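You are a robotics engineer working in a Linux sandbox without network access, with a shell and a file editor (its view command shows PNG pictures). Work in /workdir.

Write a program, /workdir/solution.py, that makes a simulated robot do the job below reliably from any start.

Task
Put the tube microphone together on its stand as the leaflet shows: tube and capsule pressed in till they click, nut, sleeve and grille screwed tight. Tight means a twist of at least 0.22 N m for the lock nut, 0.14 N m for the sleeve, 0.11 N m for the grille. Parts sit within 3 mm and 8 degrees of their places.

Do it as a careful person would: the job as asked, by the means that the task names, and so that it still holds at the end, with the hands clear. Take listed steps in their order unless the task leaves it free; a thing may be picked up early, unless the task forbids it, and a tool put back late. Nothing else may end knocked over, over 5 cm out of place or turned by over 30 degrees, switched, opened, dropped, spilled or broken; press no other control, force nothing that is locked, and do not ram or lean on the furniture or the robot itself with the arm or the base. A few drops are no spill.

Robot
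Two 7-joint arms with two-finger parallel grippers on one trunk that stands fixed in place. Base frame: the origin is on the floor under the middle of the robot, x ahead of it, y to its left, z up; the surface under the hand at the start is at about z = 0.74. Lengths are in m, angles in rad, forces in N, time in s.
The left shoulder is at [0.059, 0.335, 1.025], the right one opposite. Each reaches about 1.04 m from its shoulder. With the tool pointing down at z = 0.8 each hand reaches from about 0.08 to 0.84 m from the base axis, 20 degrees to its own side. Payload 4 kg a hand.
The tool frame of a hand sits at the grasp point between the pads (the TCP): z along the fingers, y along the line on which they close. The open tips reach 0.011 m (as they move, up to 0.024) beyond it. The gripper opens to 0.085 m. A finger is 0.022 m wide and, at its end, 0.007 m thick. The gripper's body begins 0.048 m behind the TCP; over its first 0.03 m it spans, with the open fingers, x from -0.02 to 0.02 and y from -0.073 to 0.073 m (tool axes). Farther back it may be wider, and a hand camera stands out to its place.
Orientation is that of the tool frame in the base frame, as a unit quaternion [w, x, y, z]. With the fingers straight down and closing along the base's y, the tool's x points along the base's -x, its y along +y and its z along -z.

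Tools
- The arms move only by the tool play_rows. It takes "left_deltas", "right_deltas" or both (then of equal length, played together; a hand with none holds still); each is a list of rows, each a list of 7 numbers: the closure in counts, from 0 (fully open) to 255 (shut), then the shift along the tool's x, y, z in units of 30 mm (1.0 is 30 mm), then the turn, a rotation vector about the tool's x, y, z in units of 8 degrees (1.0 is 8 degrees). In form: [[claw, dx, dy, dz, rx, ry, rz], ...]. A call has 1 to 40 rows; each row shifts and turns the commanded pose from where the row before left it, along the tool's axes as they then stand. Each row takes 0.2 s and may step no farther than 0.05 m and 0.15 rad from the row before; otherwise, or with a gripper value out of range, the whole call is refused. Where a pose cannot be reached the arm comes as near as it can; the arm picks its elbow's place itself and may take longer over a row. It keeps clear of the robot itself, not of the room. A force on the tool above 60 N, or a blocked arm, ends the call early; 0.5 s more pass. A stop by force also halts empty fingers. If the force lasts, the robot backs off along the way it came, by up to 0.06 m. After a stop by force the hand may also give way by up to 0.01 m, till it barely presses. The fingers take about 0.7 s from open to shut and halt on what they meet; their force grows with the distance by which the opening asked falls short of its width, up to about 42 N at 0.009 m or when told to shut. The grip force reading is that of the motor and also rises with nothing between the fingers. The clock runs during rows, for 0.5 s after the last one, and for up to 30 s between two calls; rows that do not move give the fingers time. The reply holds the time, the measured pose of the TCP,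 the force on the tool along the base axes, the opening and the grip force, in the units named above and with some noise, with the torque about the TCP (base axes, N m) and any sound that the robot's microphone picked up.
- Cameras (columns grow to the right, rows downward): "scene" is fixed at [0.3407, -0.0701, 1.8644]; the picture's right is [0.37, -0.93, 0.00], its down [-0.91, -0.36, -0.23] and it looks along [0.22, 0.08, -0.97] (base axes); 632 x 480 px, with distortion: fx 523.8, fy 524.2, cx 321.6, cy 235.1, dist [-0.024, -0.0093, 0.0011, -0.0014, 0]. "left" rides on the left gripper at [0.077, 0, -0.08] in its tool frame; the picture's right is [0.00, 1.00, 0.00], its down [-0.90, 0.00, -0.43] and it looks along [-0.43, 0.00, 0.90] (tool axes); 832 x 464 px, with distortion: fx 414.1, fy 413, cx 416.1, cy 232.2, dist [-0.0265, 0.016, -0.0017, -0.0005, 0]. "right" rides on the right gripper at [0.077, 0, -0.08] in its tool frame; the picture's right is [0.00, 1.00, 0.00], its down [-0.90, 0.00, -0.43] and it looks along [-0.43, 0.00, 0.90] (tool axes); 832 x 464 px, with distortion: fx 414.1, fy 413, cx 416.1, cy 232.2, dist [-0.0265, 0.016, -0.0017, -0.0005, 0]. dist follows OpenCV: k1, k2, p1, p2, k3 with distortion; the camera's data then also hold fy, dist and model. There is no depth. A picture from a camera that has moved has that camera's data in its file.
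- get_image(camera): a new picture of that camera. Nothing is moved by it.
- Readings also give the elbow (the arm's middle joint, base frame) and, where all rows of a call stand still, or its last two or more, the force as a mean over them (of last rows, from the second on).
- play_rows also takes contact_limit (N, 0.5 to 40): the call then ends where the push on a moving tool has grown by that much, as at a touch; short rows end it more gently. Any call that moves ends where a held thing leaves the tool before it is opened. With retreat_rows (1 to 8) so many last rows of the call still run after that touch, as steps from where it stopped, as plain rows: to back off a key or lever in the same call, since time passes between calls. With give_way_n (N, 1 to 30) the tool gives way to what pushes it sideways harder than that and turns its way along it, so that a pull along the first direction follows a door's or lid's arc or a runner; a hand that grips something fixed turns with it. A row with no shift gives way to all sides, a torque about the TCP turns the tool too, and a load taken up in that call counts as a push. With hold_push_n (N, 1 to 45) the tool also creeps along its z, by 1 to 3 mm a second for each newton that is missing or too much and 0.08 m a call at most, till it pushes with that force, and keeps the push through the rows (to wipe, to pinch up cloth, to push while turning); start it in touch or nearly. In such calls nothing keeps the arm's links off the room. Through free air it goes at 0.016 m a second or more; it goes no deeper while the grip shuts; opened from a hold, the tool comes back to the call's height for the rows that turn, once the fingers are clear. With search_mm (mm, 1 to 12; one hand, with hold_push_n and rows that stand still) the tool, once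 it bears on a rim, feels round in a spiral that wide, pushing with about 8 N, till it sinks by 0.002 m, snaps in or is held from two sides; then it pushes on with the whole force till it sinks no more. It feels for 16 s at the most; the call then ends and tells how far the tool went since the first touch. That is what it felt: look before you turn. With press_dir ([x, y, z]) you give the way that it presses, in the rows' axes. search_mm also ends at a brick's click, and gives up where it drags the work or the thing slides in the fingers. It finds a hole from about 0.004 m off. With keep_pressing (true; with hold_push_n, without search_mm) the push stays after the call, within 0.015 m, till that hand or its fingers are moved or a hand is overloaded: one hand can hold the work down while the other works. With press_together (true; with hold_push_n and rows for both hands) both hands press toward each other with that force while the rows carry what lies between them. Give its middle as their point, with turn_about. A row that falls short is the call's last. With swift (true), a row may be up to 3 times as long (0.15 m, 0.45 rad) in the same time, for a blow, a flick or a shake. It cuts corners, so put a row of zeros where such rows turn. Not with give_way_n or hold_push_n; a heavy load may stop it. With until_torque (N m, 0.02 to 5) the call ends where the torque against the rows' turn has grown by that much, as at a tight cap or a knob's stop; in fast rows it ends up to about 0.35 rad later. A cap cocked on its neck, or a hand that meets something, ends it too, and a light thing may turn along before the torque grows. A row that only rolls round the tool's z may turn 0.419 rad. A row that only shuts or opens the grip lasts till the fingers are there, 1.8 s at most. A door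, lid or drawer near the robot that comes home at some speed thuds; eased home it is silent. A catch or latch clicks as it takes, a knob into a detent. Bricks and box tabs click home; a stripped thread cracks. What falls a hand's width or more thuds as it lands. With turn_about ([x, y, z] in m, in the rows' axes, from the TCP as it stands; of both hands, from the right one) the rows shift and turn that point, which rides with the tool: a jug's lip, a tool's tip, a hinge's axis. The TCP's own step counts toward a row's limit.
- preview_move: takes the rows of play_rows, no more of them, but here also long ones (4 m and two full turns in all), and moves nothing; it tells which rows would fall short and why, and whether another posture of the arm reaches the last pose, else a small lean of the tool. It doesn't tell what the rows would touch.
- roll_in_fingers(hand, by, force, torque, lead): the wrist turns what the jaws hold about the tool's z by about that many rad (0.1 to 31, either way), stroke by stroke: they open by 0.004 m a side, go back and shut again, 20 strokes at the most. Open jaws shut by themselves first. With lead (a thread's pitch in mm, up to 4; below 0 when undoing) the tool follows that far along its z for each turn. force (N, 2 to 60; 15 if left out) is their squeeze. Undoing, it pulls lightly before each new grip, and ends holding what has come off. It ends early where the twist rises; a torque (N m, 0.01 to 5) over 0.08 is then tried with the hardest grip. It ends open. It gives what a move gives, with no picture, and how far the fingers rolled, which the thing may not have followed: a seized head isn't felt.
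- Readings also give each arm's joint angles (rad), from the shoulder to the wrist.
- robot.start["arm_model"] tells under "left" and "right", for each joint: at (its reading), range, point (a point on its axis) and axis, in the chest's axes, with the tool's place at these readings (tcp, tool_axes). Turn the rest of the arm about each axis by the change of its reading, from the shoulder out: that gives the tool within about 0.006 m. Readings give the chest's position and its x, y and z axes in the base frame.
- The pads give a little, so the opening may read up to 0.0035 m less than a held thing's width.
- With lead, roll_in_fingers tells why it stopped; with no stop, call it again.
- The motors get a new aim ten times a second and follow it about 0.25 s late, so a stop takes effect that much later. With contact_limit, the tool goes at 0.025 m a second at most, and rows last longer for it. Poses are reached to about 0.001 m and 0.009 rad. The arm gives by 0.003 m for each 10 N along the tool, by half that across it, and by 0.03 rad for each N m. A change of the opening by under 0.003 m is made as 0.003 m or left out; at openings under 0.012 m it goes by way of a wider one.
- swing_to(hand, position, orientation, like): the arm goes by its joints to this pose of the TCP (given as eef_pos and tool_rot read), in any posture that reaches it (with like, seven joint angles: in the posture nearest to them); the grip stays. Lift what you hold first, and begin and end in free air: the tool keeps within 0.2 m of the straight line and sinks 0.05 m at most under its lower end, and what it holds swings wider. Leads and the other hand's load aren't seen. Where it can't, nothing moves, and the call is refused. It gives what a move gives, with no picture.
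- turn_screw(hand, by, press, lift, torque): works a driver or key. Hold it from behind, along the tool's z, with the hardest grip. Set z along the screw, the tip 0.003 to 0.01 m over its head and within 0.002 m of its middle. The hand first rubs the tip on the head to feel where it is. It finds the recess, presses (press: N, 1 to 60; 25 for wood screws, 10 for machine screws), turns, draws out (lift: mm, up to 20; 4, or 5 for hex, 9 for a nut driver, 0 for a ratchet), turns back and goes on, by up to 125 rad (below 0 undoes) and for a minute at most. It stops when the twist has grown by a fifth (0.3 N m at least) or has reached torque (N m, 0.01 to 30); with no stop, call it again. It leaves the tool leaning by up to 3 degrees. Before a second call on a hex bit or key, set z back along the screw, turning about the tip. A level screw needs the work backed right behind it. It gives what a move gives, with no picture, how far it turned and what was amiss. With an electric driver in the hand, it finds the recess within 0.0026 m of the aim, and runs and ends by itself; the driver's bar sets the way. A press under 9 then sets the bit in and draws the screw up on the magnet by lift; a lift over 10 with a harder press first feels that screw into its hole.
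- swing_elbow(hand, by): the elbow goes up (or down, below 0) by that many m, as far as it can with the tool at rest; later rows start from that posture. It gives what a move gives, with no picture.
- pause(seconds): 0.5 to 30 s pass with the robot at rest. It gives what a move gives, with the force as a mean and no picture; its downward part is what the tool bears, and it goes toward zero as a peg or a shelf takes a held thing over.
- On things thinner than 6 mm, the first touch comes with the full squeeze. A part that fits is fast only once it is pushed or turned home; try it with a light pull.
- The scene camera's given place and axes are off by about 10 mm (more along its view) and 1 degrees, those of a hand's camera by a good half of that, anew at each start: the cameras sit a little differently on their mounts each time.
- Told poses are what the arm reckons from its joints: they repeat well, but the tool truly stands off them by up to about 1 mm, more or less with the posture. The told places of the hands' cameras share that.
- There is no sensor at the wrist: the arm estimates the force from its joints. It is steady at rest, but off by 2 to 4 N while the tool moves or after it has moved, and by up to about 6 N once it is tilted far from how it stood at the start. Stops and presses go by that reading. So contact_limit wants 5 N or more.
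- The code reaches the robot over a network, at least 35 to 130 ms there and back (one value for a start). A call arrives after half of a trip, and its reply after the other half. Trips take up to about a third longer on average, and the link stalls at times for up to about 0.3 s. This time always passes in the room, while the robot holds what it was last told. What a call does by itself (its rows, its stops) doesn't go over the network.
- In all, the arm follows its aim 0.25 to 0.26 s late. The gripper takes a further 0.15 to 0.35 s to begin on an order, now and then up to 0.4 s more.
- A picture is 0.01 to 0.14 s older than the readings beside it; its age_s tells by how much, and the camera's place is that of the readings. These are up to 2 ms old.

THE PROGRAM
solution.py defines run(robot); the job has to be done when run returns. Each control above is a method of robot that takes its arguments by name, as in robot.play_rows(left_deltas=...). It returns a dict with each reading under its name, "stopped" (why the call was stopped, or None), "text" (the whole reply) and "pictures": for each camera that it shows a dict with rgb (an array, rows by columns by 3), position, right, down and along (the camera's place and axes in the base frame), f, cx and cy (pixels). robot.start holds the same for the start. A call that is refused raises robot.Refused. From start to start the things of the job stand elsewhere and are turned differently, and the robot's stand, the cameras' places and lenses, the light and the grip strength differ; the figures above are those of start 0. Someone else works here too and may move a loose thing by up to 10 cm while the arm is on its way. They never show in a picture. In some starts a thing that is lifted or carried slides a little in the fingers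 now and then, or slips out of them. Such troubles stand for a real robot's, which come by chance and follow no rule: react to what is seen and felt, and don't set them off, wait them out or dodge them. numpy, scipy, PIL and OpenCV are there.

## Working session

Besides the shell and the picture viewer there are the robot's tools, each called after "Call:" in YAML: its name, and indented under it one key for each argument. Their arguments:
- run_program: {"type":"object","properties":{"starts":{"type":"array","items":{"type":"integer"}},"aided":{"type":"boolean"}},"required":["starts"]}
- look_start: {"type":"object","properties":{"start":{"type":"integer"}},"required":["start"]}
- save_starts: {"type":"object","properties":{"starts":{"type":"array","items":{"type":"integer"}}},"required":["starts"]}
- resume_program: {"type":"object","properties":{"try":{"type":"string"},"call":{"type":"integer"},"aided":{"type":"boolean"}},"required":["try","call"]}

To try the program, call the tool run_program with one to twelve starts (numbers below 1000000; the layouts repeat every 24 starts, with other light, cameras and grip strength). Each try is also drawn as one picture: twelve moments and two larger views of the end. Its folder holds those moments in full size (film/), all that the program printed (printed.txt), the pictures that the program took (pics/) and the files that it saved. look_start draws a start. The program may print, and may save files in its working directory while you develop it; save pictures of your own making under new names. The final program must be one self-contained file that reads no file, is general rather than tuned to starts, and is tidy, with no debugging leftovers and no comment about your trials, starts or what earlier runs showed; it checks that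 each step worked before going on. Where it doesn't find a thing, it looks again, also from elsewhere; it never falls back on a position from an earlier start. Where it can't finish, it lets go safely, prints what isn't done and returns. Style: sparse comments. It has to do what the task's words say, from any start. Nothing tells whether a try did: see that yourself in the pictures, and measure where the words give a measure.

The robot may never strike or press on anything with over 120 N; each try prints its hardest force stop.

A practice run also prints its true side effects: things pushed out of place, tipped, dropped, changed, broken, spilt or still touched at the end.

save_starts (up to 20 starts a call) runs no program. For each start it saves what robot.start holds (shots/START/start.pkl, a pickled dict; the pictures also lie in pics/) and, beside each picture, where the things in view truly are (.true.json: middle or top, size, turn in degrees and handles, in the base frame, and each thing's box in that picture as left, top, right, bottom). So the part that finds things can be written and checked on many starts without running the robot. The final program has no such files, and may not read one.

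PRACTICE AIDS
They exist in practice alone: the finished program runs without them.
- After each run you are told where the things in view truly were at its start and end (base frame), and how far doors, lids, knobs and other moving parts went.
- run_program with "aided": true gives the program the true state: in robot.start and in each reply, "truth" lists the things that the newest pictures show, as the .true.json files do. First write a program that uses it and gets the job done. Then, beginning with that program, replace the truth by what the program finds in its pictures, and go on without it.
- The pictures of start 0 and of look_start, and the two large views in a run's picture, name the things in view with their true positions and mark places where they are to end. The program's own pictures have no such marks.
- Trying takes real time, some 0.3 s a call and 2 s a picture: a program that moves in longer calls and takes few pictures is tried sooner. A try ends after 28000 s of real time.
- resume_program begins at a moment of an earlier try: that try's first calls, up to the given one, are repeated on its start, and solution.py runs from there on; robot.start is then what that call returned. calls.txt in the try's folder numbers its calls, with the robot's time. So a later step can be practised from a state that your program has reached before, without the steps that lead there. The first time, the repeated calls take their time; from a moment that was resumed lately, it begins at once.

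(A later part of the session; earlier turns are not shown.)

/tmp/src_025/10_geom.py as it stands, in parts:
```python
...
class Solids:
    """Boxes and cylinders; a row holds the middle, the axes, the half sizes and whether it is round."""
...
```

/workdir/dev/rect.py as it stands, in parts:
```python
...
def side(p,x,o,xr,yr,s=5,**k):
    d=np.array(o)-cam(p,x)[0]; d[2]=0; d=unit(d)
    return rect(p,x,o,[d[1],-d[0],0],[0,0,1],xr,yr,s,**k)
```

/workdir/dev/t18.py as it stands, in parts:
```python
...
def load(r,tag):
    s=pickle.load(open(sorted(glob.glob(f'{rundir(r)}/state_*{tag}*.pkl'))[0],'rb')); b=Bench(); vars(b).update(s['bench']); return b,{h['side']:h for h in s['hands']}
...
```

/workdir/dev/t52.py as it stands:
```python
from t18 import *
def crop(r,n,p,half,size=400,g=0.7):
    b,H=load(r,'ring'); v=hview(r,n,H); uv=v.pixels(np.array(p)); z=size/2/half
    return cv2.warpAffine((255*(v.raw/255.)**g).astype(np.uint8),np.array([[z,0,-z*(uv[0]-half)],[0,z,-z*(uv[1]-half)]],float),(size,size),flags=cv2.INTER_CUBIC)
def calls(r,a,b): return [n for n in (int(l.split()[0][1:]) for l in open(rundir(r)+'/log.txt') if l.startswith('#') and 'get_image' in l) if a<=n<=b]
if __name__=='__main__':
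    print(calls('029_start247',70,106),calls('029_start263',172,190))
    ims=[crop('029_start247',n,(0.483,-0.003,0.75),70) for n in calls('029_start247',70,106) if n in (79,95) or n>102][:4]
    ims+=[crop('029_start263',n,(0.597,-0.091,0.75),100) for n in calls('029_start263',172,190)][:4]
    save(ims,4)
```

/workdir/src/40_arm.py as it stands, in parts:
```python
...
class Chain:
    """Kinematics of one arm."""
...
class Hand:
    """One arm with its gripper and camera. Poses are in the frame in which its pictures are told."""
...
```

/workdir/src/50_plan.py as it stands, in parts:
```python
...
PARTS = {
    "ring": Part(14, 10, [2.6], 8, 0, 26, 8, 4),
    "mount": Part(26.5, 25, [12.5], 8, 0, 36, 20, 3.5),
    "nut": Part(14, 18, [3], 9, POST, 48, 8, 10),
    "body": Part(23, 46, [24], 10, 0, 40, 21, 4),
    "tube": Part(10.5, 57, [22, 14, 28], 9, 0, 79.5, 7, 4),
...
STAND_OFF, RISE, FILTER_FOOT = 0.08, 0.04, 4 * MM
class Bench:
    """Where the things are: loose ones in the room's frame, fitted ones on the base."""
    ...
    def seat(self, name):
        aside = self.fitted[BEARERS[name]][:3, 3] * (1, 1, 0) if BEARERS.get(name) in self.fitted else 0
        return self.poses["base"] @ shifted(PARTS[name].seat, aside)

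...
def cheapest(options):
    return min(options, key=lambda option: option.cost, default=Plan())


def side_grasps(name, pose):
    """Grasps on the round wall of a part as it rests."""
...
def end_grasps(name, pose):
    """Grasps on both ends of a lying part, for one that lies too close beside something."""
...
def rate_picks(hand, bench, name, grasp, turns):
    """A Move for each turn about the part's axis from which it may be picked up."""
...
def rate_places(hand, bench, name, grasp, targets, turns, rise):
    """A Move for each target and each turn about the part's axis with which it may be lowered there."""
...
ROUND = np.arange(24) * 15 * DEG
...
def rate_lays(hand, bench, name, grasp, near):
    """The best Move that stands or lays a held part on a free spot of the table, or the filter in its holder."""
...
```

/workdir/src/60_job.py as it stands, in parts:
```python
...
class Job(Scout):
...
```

```bash
cd /workdir; tail -32 runs/034_start261/log.txt | grep -v "^  File\|^    \|^se" | cut -c1-330 | head -24; echo; awk '/== nut/{f=1} f' runs/034_start251/log.txt | grep -v "^#" | cut -c1-150 | head -75
```

```text
<run_path>.Trouble: the right hand did not get to its place: out of reach

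  RECOVER None
#37 play_rows 3 rows claw 0 sum [ 0.47  0.08 -1.63 -0.24 -0.12  0.26] contact_limit=15 t=136.4 pos=[0.3524, 0.2214, 0.9445] F=[2.7, -1.4, 0.4] T=[0.27, 0.36, 0.14] w=0.0853 g=0.0
#38 swing_to right t=141.8 pos=[0.7856, -0.0023, 1.2536] F=[2.2, -0.1, 1.3] T=[0.26, 0.37, 0.24] w=0.0853 g=0.1
#39 swing_to right t=147.1 pos=[0.2703, -0.5204, 1.0992] F=[1.4, -0.8, 0.7] T=[0.2, 0.22, 0.12] w=0.0853 g=0.1

  == nut real 720s
  plan nut 0.8 left (0, 0) direct open 52 0s
  hunt nut [549.4 405.4 740. ] z=[0. 0. 1.] hx=0.0 sup 0.24 col 0.95
  spot nut [549.4 405.3 740.4] z=[0. 0. 1.] hx=0.0 moved [-0.2 -0.3  0. ] 0.0 sup 0.25 col 0.95 [0.25]
  spot body [462.1 402.9 740.3] z=[ 0. -0.  1.] hx=-0.0 moved [-0.1 -0.1  0.1] 0.0 sup 0.56 col 0.96 [0.56]
  plan nut 0.3 left (0, 0) direct open 52 0s
  spot nut [549.3 405.3 740.4] z=[0. 0. 1.] hx=-0.0 moved [-0.1 -0.  -0. ] 0.0 sup 0.23 col 0.83 [0.23]
  DROP nut table [617.3 229.5 824.6] z=[ 0.045 -0.036  0.998] hx=141.8 disc at [0.614 0.109 0.756]
  TRUTH dropped nut [0.617, 0.23, 0.749] yaw -149.0 tilt 0 [0.74, 0.758]
  RECOVER test drop
  == nut real 736s
  hunt nut [616.4 228.9 739.8] z=[-0. -0.  1.] hx=0.0 sup 0.54 col 0.97
  hunt nut [616.5 229.  739.8] z=[ 0. -0.  1.] hx=0.0 sup 0.40 col 0.97
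  slanted [616.1 229.1 739.6] z=[ 0.017 -0.     1.   ] hx=-59.4 sup 0.41 col 0.97
  FOUND nut False [0.616 0.229 0.749] tilt 0
  TRUTH found nut [0.617, 0.23, 0.749] yaw -149.0 tilt 0 [0.74, 0.758]
  plan nut 0.8 left (0, 0) direct open 52 0s
  hunt nut [616.7 228.8 740. ] z=[-0.  0.  1.] hx=0.0 sup 0.37 col 0.95
  spot nut [616.7 228.9 739.8] z=[0. 0. 1.] hx=0.0 moved [ 0.2 -0.1  0. ] 0.0 sup 0.36 col 0.95 [0.36]
  plan nut 0.2 left (0, 0) direct open 52 0s
  spot nut [616.6 228.8 739.8] z=[0. 0. 1.] hx=0.0 moved [-0.1 -0.1 -0. ] 0.0 sup 0.30 col 0.95 [0.3]
  RECOVER it could not be lifted: stopped in row 6 (left hand): the held thing left the tool; the commanded pose is now the measured one
  == nut real 774s
  hunt nut [625.5 225.7 753.9] z=[-0.983 -0.183 -0.   ] hx=-167.3 sup 0.24 col 0.93
  hunt nut [625.7 226.  753.7] z=[-0.988 -0.157 -0.   ] hx=-172.3 sup 0.34 col 0.90
  slanted [625.9 226.4 754.1] z=[-0.977 -0.201 -0.072] hx=5.2 sup 0.45 col 0.89
  FOUND nut False [0.617 0.225 0.754] tilt 90
  TRUTH found nut [0.618, 0.226, 0.754] yaw -90.0 tilt 85 [0.735, 0.773]
  plan nut 2.2 left ('ends', -1) SHIFT open 42 3s
  hunt nut [615.  229.2 740. ] z=[ 0. -0.  1.] hx=-0.0 sup 0.08 col 0.85 NO
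  spot nut [607.5 223.  753.7] z=[0.986 0.169 0.   ] hx=-170.7 moved [-0.5 -0.2  0. ] 0.7 sup 0.31 col 0.89 [0.31]
  plan nut 1.4 left ('ends', -1) SHIFT open 42 2s
  spot nut [607.4 224.  753.7] z=[0.987 0.161 0.   ] hx=-171.7 moved [-0.  1.  0.] 0.5 sup 0.25 col 0.86 [0.25]
  held nut slid [-1.1 -0.4  0.4] turned [ 0.   6.2 -0. ] sup [0.27 0.41]
  held nut slid [-0.2 -0.1 -0.2] turned [-0. -0.  0.] sup [0.34 0.42]
  lowered nut -3.7
  == nut real 833s
  plan nut 1.5 left (90, 0) SHIFT open 52 2s
  hunt nut [626.9 308.8 740. ] z=[-0.  0.  1.] hx=0.0 sup 0.11 col 0.84
  spot nut [620.  310.1 754. ] z=[ 1.    -0.012  0.   ] hx=179.2 moved [-1.   0.1 -0. ] 0.7 sup 0.25 col 0.84 [0.25]
  plan nut 0.9 left (90, 0) SHIFT open 52 2s
  spot nut [620.5 310.1 754. ] z=[ 1.    -0.019  0.   ] hx=179.2 moved [0.5 0.  0. ] 0.4 sup 0.25 col 0.79 [0.25]
  held nut slid [0.9 0.  0.4] turned [-0.   4.2 -0. ] sup [0.48 0.35]
  held nut slid [-0.1 -0.   0.1] turned [-0.  0. -0.] sup [0.48 0.35]
  lowered nut -3.0
  == nut real 859s
  plan nut 1.4 left (90, 0) SHIFT open 52 2s
  hunt nut [627.5 309.3 740. ] z=[-0. -0.  1.] hx=-0.0 sup 0.09 col 0.83
  spot nut [620.9 310.  754. ] z=[1.    0.017 0.   ] hx=-179.6 moved [-0.1 -0.   0. ] 1.0 sup 0.26 col 0.83 [0.26]
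  plan nut 0.9 left (90, 0) SHIFT open 52 2s
  spot nut [620.8 309.8 754. ] z=[1.    0.013 0.   ] hx=-179.2 moved [-0.  -0.1 -0. ] 0.3 sup 0.25 col 0.77 [0.25]
  held nut slid [1.3 0.  0.5] turned [-0.   4.3 -0. ] sup [0.51 0.43]
  held nut slid [-0.1  0.   0.1] turned [-0.  0. -0.] sup [0.43 0.47]
  lowered nut -2.8
  == nut real 882s
  plan nut 1.4 left (90, 0) SHIFT open 52 2s
  hunt nut [627.9 308.8 740. ] z=[-0.  0.  1.] hx=0.0 sup 0.11 col 0.84
  spot nut [621.  309.9 754. ] z=[ 1.    -0.004  0.   ] hx=-179.7 moved [-0.  -0.1 -0. ] 0.2 sup 0.25 col 0.85 [0.25]
  plan nut 0.9 left (90, 0) SHIFT open 52 1s
  spot nut [621.2 310.  754. ] z=[ 1.    -0.003  0.   ] hx=-178.8 moved [0.3 0.2 0. ] 0.1 sup 0.24 col 0.78 [0.24]
  held nut slid [0.9 0.  0.3] turned [-0.   4.3 -0. ] sup [0.49 0.45]
  held nut slid [-0. -0.  0.] turned [-0.  0. -0.] sup [0.43 0.34]
  lowered nut -2.7
  == nut real 905s
  plan nut 1.4 left (90, 0) SHIFT open 52 2s
  hunt nut [627.5 308.6 740. ] z=[-0. -0.  1.] hx=-0.0 sup 0.11 col 0.84
  spot nut [620.6 309.5 754. ] z=[1.    0.015 0.   ] hx=-179.2 moved [-0.4 -0.5 -0. ] 0.8 sup 0.27 col 0.85 [0.27]
  plan nut 0.9 left (90, 0) SHIFT open 52 2s
  spot nut [620.9 309.8 754. ] z=[1.    0.006 0.   ] hx=-179.2 moved [ 0.3  0.3 -0. ] 0.5 sup 0.23 col 0.79 [0.23]
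  held nut slid [1.3 0.  0.2] turned [-0.   4.4 -0. ] sup [0.6 0.4]
  held nut slid [-0.1 -0.   0.2] turned [-0.  0. -0.] sup [0.43 0.35]
  lowered nut -2.7
  == nut real 928s
  plan nut 1.4 left (90, 0) SHIFT open 52 2s
  hunt nut [627.7 309.2 740. ] z=[-0. -0.  1.] hx=-0.0 sup 0.10 col 0.84
```

```bash
cd /workdir; ls runs/034_start251/state*; grep -n "REFUSED" -B3 -A3 runs/034_start261/log.txt | cut -c1-330 | tail -32; cat > dev/t64.py <<'E'
from t52 import *
def job(f):
    s=pickle.load(open(f,'rb')); j=Job.__new__(Job); vars(j).update(s['job']); j.bench=Bench(); j.unexplored=Solids(); vars(j.bench).update(s['bench']); j.hands=[]
    for d,c in zip(s['hands'],s['chains']):
        h=Hand.__new__(Hand); vars(h).update(d); h.chain=Chain.__new__(Chain); vars(h.chain).update(c); h.grasp=None
        h.reading={h.side+'_joint angles':np.array([0,0.4,0,1.3,0,1.4,0]),h.side+'_gripper_width':0.05}; j.hands.append(h)
    j.hands[0].other,j.hands[1].other=j.hands[::-1]; return j
def table(j,name):
    b=j.bench
    for g in side_grasps(name,b.poses[name])+end_grasps(name,b.poses[name])[:2]:
        print(g.key,round(g.cost,2),*[(h.side[0],round(cheapest(rate_picks(h,b,name,g,ROUND)).cost,1),round(cheapest(rate_places(h,b,name,g,[b.seat(name)],ROUND,PARTS[name].sinks+RISE)).cost,1),round(rate_lays(h,b,name,g,b.poses[name][:3,3]).cost,1)) for h in j.hands])
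np.set_printoptions(legacy='1.25')
if __name__=='__main__':
    j=job(sorted(glob.glob('/workdir/runs/034_start251/state_*nut.pkl'))[-2]); table(j,'nut')
E
cd dev; python3 t64.py
```

```text
runs/034_start251/state_034_ring.pkl
runs/034_start251/state_055_mount.pkl
runs/034_start251/state_071_mount.pkl
runs/034_start251/state_101_nut.pkl
runs/034_start251/state_117_nut.pkl
runs/034_start251/state_137_nut.pkl
runs/034_start251/state_163_nut.pkl
runs/034_start251/state_178_nut.pkl
runs/034_start251/state_193_nut.pkl
runs/034_start251/state_208_nut.pkl
runs/034_start251/state_223_nut.pkl
runs/034_start251/state_238_nut.pkl
43-#29 swing_to right t=111.4 pos=[0.4075, 0.1389, 0.9812] F=[2.2, -0.8, -0.1] T=[0.19, 0.2, 0.08] w=0.0853 g=0.0
44-#30 get_image right
45-  hunt base [484.5 208.2 740.1] z=[-0. -0.  1.] hx=-7.0 sup 0.27 col 0.75
46:REFUSED swing_to {'hand': 'right', 'position': [0.382, 0.225, 0.898], 'orientation': [-0.01, 0.855, -0.259, 0.45]} it found no way there; nothing moved
47-#31 swing_to right t=127.4 pos=[0.4, 0.1853, 0.9326] F=[1.1, -1.0, -0.2] T=[0.19, 0.14, 0.16] w=0.0853 g=0.1
48:REFUSED swing_to {'hand': 'right', 'position': [0.382, 0.225, 0.898], 'orientation': [-0.01, 0.855, -0.259, 0.45]} it found no way there; nothing moved
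49-#32 play_rows 3 rows claw 0 sum [-1.82 -0.38 -0.05  1.26  0.5  -1.29] contact_limit=10 t=129.8 pos=[0.3852, 0.2177, 0.9042] F=[2.3, -2.2, 0.1] T=[0.29, 0.18, 0.4] w=0.0853 g=0.1 | ['right hand out of reach, approached as far as the arm can: row 3 (row 3: the arm would meet the other arm; short by 0.01 m and 0.052 rad)'] ['rig
50-#33 play_rows 1 rows claw 0 sum [-0.04 -0.   -0.01  0.    0.    0.  ] contact_limit=10 t=131.5 pos=[0.3838, 0.2188, 0.9037] F=[2.6, -1.4, 0.6] T=[0.25, 0.36, 0.2] w=0.0853 g=0.0
51-#34 play_rows 1 rows claw 0 sum [-0.04 -0.   -0.01  0.    0.    0.  ] contact_limit=10 t=132.3 pos=[0.3838, 0.2189, 0.904] F=[2.5, -1.2, 0.5] T=[0.25, 0.35, 0.18] w=0.0853 g=0.0
(45, 0) 0.0 ('l', inf, 0.6, 0.3) ('r', inf, 0.5, 0.4)
(-30, 0) 0.21 ('l', inf, 0.5, 0.2) ('r', inf, 0.5, 0.4)
(60, 0) 0.21 ('l', inf, 0.7, 0.4) ('r', inf, 0.6, 0.4)
(30, 0) 0.21 ('l', inf, 0.5, 0.3) ('r', inf, 0.5, 0.3)
(90, 0) 0.63 ('l', 0.2, inf, 1.2) ('r', inf, inf, inf)
(-45, 0) 0.7 ('l', inf, 0.5, 0.3) ('r', inf, 0.5, 0.4)
(45, 0) 0.8 ('l', inf, 0.6, 0.3) ('r', inf, 0.5, 0.4)
(-60, 0) 0.91 ('l', inf, 0.8, 1.3) ('r', inf, 2.2, 1.3)
(60, 0) 1.01 ('l', inf, 0.8, 0.4) ('r', inf, 0.6, 0.4)
(120, 0) 1.05 ('l', 0.7, inf, 1.3) ('r', inf, inf, 1.3)
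(135, 0) 1.26 ('l', 1.4, inf, 1.3) ('r', 2.8, inf, 1.4)
(-90, 0) 1.33 ('l', 0.6, inf, 1.2) ('r', inf, inf, inf)
(90, 0) 1.43 ('l', 0.2, inf, 1.2) ('r', inf, inf, inf)
(-45, 0) 1.5 ('l', inf, 0.5, 0.3) ('r', inf, 0.5, 0.4)
(-60, 0) 1.71 ('l', inf, 0.8, 1.3) ('r', inf, 1.9, 1.3)
(-120, 0) 1.75 ('l', 0.7, inf, 1.2) ('r', inf, inf, 1.4)
(120, 0) 1.85 ('l', 0.7, inf, 1.3) ('r', 1.5, inf, 1.3)
(-135, 0) 1.96 ('l', inf, inf, inf) ('r', inf, inf, inf)
(135, 0) 2.06 ('l', 1.4, inf, 1.3) ('r', 2.7, inf, 1.4)
(-90, 0) 2.13 ('l', 0.6, inf, 1.2) ('r', inf, inf, inf)
(-120, 0) 2.55 ('l', 0.7, inf, 1.2) ('r', 1.6, inf, 1.4)
(-135, 0) 2.76 ('l', 1.6, inf, 1.3) ('r', 2.8, inf, 1.4)
('ends', 1) 1.5 ('l', 0.2, inf, 1.3) ('r', inf, inf, inf)
('ends', -1) 1.5 ('l', 0.2, inf, 1.3) ('r', 2.8, inf, inf)
```

```bash
cd /workdir; f(){ awk "/$2/{f=1} f" runs/$1/log.txt | grep -v "^#" | grep -v "held\|base moved" | cut -c1-140 | head -$3; echo; }; f 034_start259 "DROP mount" 20; f 034_start259 "DROP grille" 26; f 034_start264 "== ring" 9; f 034_start264 "== grille" 30
```

```text
  DROP mount table [659.7 270.7 863.5] z=[ 0.09  -0.569  0.817] hx=-30.2 disc at [0.646 0.128 0.757]
  TRUTH dropped mount [0.655, 0.295, 0.751] yaw -113.0 tilt 0 [0.739, 0.764]
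  RECOVER test drop
  == mount real 310s
  hunt mount [639.8 302.3 739.4] z=[-0. -0.  1.] hx=-22.9 sup 0.35 col 0.88
  hunt mount [640.  302.7 740.1] z=[ 0. -0.  1.] hx=-22.8 sup 0.38 col 0.95
  slanted [638.  304.5 747.6] z=[ 0.136 -0.157  0.978] hx=-20.2 sup 0.13 col 0.79
  FOUND mount False [0.64  0.303 0.753] tilt 0
  TRUTH found mount [0.655, 0.295, 0.751] yaw -113.0 tilt 0 [0.739, 0.764]
  plan mount 0.4 left (0, 0) direct open 77 0s
  hunt mount [640.3 301.9 740.5] z=[ 0. -0.  1.] hx=-23.1 sup 0.38 col 0.92
  spot mount [640.3 301.9 740.5] z=[ 0. -0.  1.] hx=-23.2 moved [ 0.3 -0.8  0.4] 0.4 sup 0.38 col 0.92 [0.38]
  plan mount -0.2 left (0, 0) direct open 77 0s
  spot mount [638.2 306.8 740.5] z=[ 0. -0.  1.] hx=-26.7 moved [-2.2  4.9 -0. ] 3.5 sup 0.01 col 0.27 NO [0.01]
  RECOVER it is not where it was
  == mount real 704s
  hunt mount [555.6 288.6 739.6] z=[0. 0. 1.] hx=-20.1 sup 0.29 col 0.81
  hunt mount [556.  288.  740.2] z=[ 0. -0.  1.] hx=-20.6 sup 0.41 col 0.92
  slanted [554.8 287.4 749. ] z=[ 0.048 -0.221  0.974] hx=-17.8 sup 0.13 col 0.72
  FOUND mount False [0.556 0.288 0.753] tilt 0

  DROP grille disc [637.6  61.3 828.5] z=[0.25  0.048 0.967] hx=-161.3 disc at [0.646 0.129 0.757]
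  TRUTH dropped grille [0.402, -0.012, 0.763] yaw 161.0 tilt 90 [0.731, 0.795]
  RECOVER test drop
  == grille real 1658s
  hunt grille [606.   72.9 757.6] z=[-0.019 -0.061  0.998] hx=-0.0 sup 0.09 col 0.99
  hunt grille [ 446.4 -480.4  763. ] z=[ 1.     0.018 -0.   ] hx=0.7 sup 0.17 col 0.81
  slanted [615.9  59.2 768.9] z=[ 0.132 -0.164  0.978] hx=-45.6 sup 0.06 col 0.50 NO
  FOUND grille False [ 0.475 -0.48   0.763] tilt 90
  TRUTH found grille [0.402, -0.012, 0.763] yaw 161.0 tilt 90 [0.731, 0.795]
  plan grille 0.8 right (75, 0) direct open 70 0s
  hunt grille [ 282.8 -492.6  763. ] z=[-0.64   0.768 -0.   ] hx=131.2 sup 0.06 col 0.38 NO
  spot grille [ 514.8 -502.8  763. ] z=[-0.98   0.199 -0.   ] hx=167.9 moved [ 68.5 -22.4  -0. ] 167.5 sup 0.01 col 0.92 NO [0.0, 0.01]
  RECOVER it is not where it was
  == grille real 1721s
  hunt grille False sup 0.00 col 0.00 NO
  hunt grille [391.8 -38.9 763.2] z=[ 0.319  0.948 -0.   ] hx=46.0 sup 0.46 col 0.88
  hunt grille [392.4 -38.6 763.4] z=[0.322 0.947 0.   ] hx=-100.8 sup 0.46 col 0.86
  slanted [392.4 -38.6 763.5] z=[0.321 0.947 0.005] hx=146.4 sup 0.49 col 0.88
  FOUND grille False [ 0.402 -0.011  0.763] tilt 90
  TRUTH found grille [0.402, -0.012, 0.763] yaw 161.0 tilt 90 [0.731, 0.795]
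  plan grille 0.9 left (75, 0) direct open 70 0s
  hunt grille [392.9 -37.7 763. ] z=[0.321 0.947 0.   ] hx=-109.2 sup 0.44 col 0.87
  spot grille [393.1 -37.4 763.3] z=[0.318 0.948 0.   ] hx=-108.3 moved [ 0.7  1.3 -0.1] 0.2 sup 0.43 col 0.87 [0.43, 0.1]
  plan grille 0.0 left (75, 0) direct open 70 0s
  spot grille [392.8 -37.8 763.2] z=[0.321 0.947 0.   ] hx=-107.0 moved [-0.3 -0.4 -0.1] 0.1 sup 0.51 col 0.82 [0.51]
  lowered grille 2.6

  == ring real 270s
  plan ring 0.7 left (-10, 0) direct open 52 0s
  hunt ring [587.7 287.8 740. ] z=[-0. -0.  1.] hx=0.0 sup 0.68 col 0.95
  spot ring [587.6 287.8 740.1] z=[-0. -0.  1.] hx=0.0 moved [-0.5 -0.8  0. ] 0.0 sup 0.69 col 0.95 [0.69]
  plan ring 0.2 left (-10, 0) direct open 52 0s
  spot ring [587.8 288.1 740.2] z=[-0. -0.  1.] hx=0.0 moved [0.2 0.2 0.1] 0.0 sup 0.55 col 0.96 [0.55]
  RECOVER the fingers did not shut on it
  == ring real 282s
  plan ring 0.9 left (10, 0) direct open 52 0s

  == grille real 1555s
  RECOVER no way to grip it
  == grille real 1558s
  hunt grille [661.3  31.5 760. ] z=[-0.026  0.017  1.   ] hx=0.0 sup 0.14 col 0.85
  hunt grille [786.1 -37.9 740. ] z=[0. 0. 1.] hx=-0.0 sup 0.30 col 0.83
  slanted [683.6  38.3 806. ] z=[-0.143 -0.102 -0.984] hx=15.5 sup 0.24 col 0.38
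  FOUND grille False [ 0.786 -0.038  0.769] tilt 0
  TRUTH found grille unseen
  plan grille 1.6 right (20, 0) direct open 70 1s
  hunt grille [727.2 -81.6 763. ] z=[0.862 0.507 0.   ] hx=-144.4 sup 0.06 col 0.55 NO
  spot grille [779.5 -39.1 740. ] z=[0. 0. 1.] hx=-0.0 moved [-6.6 -1.3 -0. ] 0.0 sup 0.00 col 0.44 NO [0.0]
  RECOVER it is not where it was
  == grille real 1622s
  hunt grille [675.2  46.6 780. ] z=[-0.773  0.633  0.029] hx=-35.5 sup 0.09 col 0.95
  hunt grille [636.   37.4 781.5] z=[-0.944 -0.328  0.042] hx=17.9 sup 0.06 col 0.93 NO
  slanted [681.1  38.7 814.7] z=[-0.135  0.185 -0.973] hx=-46.0 sup 0.24 col 0.27 NO
  hunt grille [289.1 161.3 762.9] z=[ 0.542  0.84  -0.   ] hx=59.8 sup 0.34 col 0.92
  hunt grille [290.5 161.1 763.2] z=[ 0.547  0.837 -0.   ] hx=61.5 sup 0.43 col 0.97
  slanted [290.6 161.1 763.2] z=[0.546 0.838 0.003] hx=134.5 sup 0.43 col 0.96
  FOUND grille False [0.306 0.185 0.763] tilt 90
  TRUTH found grille [0.308, 0.185, 0.763] yaw -33.0 tilt 90 [0.733, 0.793]
  plan grille 0.6 right (75, 0) direct open 70 0s
  hunt grille [290.4 160.7 763.1] z=[ 0.543  0.84  -0.   ] hx=59.5 sup 0.53 col 0.89
  spot grille [290.5 160.8 763.2] z=[ 0.543  0.84  -0.   ] hx=-27.3 moved [-0.  -0.3  0. ] 0.3 sup 0.54 col 0.89 [0.54, 0.14]
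  plan grille 0.0 right (75, 0) direct open 70 0s
  spot grille [290.8 160.4 763.5] z=[ 0.541  0.841 -0.   ] hx=58.0 moved [ 0.3 -0.4  0.2] 0.1 sup 0.52 col 0.81 [0.52]
  DROP grille table [368.1 129.8 836.6] z=[ 0.771  0.632 -0.073] hx=110.8 disc at [0.681 0.026 0.759]
  TRUTH dropped grille [0.481, 0.184, 0.763] yaw -97.0 tilt 90 [0.734, 0.792]
  RECOVER test drop
  == grille real 1767s
```

```bash
cd /workdir; f(){ awk "/$2/{f=1} f" runs/$1/log.txt | grep -v "^#" | grep -v "held\|base moved" | sed '/Traceback\|\^^^/,$d' | cut -c1-140 | head -$3; echo; }; for s in 257 259 262 264; do f 034_start$s "DROP filter" 16; done; grep -h "TRUTH found\|FOUND" runs/034_start2{57,62,64}/log.txt | cut -c1-100
```

```text
  DROP filter table [737.1 -81.7 827.1] z=[-0.469 -0.012  0.883] hx=-20.9 disc at [0.448 0.09  0.755]
  TRUTH dropped filter [0.687, -0.083, 0.923] yaw -91.0 tilt 97 [0.904, 0.943]
  RECOVER test drop
  lowered filter -7.2
  == filter real 1672s
  plan filter 0.7 left (75, 0) direct open 36 0s
  spot holder [ 731.3 -116.1  739.1] z=[-0.  0.  1.] hx=-0.6 moved [0.7 2.1 0. ] 1.8 sup 0.04 col 0.10 NO [0.04]
  spot filter in holder False 0.02
  RECOVER it is not where it was
  == filter real 1678s
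  hunt filter [586.9  38.6 746. ] z=[-0.465 -0.886 -0.   ] hx=-119.6 sup 0.20 col 0.87
  hunt filter [595.3  54.6 746. ] z=[-0.462 -0.887 -0.   ] hx=-123.0 sup 0.21 col 0.95
  FOUND filter False [ 0.538 -0.055  0.746] tilt 90
  TRUTH found filter [0.557, -0.023, 0.753] yaw -26.0 tilt 85 [0.723, 0.783]

  DROP filter table [ 684.3 -134.6  814. ] z=[0.05  0.018 0.999] hx=0.1 disc at [0.645 0.128 0.757]
  TRUTH dropped filter [0.68, -0.137, 0.916] yaw -71.0 tilt 70 [0.87, 0.963]
  RECOVER test drop
  lowered filter -5.5
  == filter real 2022s
  plan filter 0.7 left (75, 0) direct open 36 0s
  spot holder [ 701.  -129.6  739. ] z=[0. 0. 1.] hx=-1.0 moved [-0.2 -0.4 -0. ] 1.2 sup 0.23 col 0.82 [0.23]
  spot filter in holder False 0.02
  RECOVER it is not where it was
  == filter real 2027s
  hunt filter [662.   78.8 764. ] z=[ 0.08   0.997 -0.007] hx=74.1 sup 0.10 col 0.80
  hunt filter [ 695.8 -241.1  746. ] z=[0.548 0.837 0.   ] hx=-179.5 sup 0.24 col 0.85
  FOUND filter False [0.671 0.184 0.763] tilt 90
  TRUTH found filter [0.731, -0.133, 0.772] yaw -66.0 tilt 106 [0.736, 0.808]

  DROP filter table [ 709.8 -114.3  774.7] z=[-0.187 -0.029  0.982] hx=7.0 disc at [0.7   0.07  0.756]
  TRUTH dropped filter [0.703, -0.113, 0.883] yaw -82.0 tilt 82 [0.862, 0.905]
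  RECOVER test drop
  == filter real 1862s
  hunt filter [683.2 -91.9 746. ] z=[-0.969  0.247 -0.   ] hx=164.6 sup 0.69 col 0.78
  hunt filter [680.6 -91.9 746. ] z=[-0.966  0.258 -0.   ] hx=143.1 sup 0.43 col 0.95
  FOUND filter False [ 0.58  -0.066  0.746] tilt 90
  TRUTH found filter [0.58, -0.065, 0.747] yaw -105.0 tilt 91 [0.738, 0.756]

  DROP filter table [ 754.7 -100.1  774.8] z=[-0.178  0.065  0.982] hx=-30.3 disc at [0.681 0.025 0.757]
  TRUTH dropped filter [0.738, -0.094, 0.866] yaw -119.0 tilt 15 [0.76, 0.973]
  RECOVER test drop
  lowered filter 24.0
  == filter real 2087s
  plan filter 0.5 left (75, 0) direct open 36 0s
  spot holder [ 761.  -168.3  740.1] z=[-0. -0.  1.] hx=-2.7 moved [-2.  -1.4  0. ] 1.5 sup 0.20 col 0.09 NO [0.2]
  spot filter in holder False 0.01
  RECOVER it is not where it was
  == filter real 2093s
  hunt filter [720.7  40.8 763.7] z=[-0.453 -0.892 -0.002] hx=-31.6 sup 0.06 col 0.94 NO
  hunt filter [644.  130.  763.1] z=[ 0.078 -0.997  0.001] hx=175.4 sup 0.04 col 0.92 NO
  FOUND filter False [ 0.673 -0.054  0.763] tilt 90
  TRUTH found filter [0.7, -0.133, 0.773] yaw -114.0 tilt 99 [0.73, 0.816]

  FOUND mount False [0.694 0.265 0.753] tilt 0
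  TRUTH found mount [0.709, 0.259, 0.751] yaw -109.0 tilt 0 [0.739, 0.764]
  FOUND nut False [ 0.337 -0.053  0.749] tilt 180
  TRUTH found nut [0.337, -0.054, 0.749] yaw -116.0 tilt 180 [0.74, 0.758]
  FOUND body False [0.711 0.471 0.763] tilt 90
  TRUTH found body [0.713, 0.469, 0.763] yaw -112.0 tilt 90 [0.732, 0.794]
  FOUND sleeve False [0.723 0.112 0.763] tilt 90
  TRUTH found sleeve [0.724, 0.111, 0.763] yaw 8.0 tilt 90 [0.74, 0.786]
  FOUND grille False [ 0.304 -0.102  0.763] tilt 90
  TRUTH found grille [0.304, -0.103, 0.763] yaw 106.0 tilt 90 [0.739, 0.787]
  FOUND filter False [ 0.538 -0.055  0.746] tilt 90
  TRUTH found filter [0.557, -0.023, 0.753] yaw -26.0 tilt 85 [0.723, 0.783]
  FOUND mount False [0.628 0.188 0.753] tilt 0
  TRUTH found mount [0.645, 0.185, 0.751] yaw -100.0 tilt 0 [0.739, 0.764]
  FOUND nut False [0.601 0.106 0.754] tilt 90
  TRUTH found nut [0.602, 0.106, 0.754] yaw 49.0 tilt 90 [0.737, 0.77]
  FOUND body False [0.709 0.284 0.763] tilt 90
  TRUTH found body [0.709, 0.283, 0.763] yaw -11.0 tilt 90 [0.731, 0.795]
  FOUND grille False [0.581 0.145 0.763] tilt 90
  TRUTH found grille [0.581, 0.145, 0.763] yaw -59.0 tilt 90 [0.731, 0.796]
  FOUND filter False [ 0.58  -0.066  0.746] tilt 90
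  TRUTH found filter [0.58, -0.065, 0.747] yaw -105.0 tilt 91 [0.738, 0.756]
  FOUND mount False [0.682 0.138 0.773] tilt 29
  TRUTH found mount [0.688, 0.123, 0.779] yaw -158.0 tilt 30 [0.735, 0.822]
  FOUND nut False [0.542 0.039 0.749] tilt 180
  TRUTH found nut [0.541, 0.037, 0.749] yaw 122.0 tilt 180 [0.74, 0.758]
  FOUND body False [0.712 0.245 0.763] tilt 180
  TRUTH found body [0.712, 0.244, 0.763] yaw -167.0 tilt 180 [0.74, 0.786]
  FOUND grille False [ 0.786 -0.038  0.769] tilt 0
  TRUTH found grille unseen
  FOUND grille False [0.306 0.185 0.763] tilt 90
  TRUTH found grille [0.308, 0.185, 0.763] yaw -33.0 tilt 90 [0.733, 0.793]
  FOUND grille False [0.48  0.184 0.764] tilt 90
  TRUTH found grille [0.481, 0.184, 0.763] yaw -97.0 tilt 90 [0.734, 0.792]
  FOUND filter False [ 0.673 -0.054  0.763] tilt 90
  TRUTH found filter [0.7, -0.133, 0.773] yaw -114.0 tilt 99 [0.73, 0.816]
```

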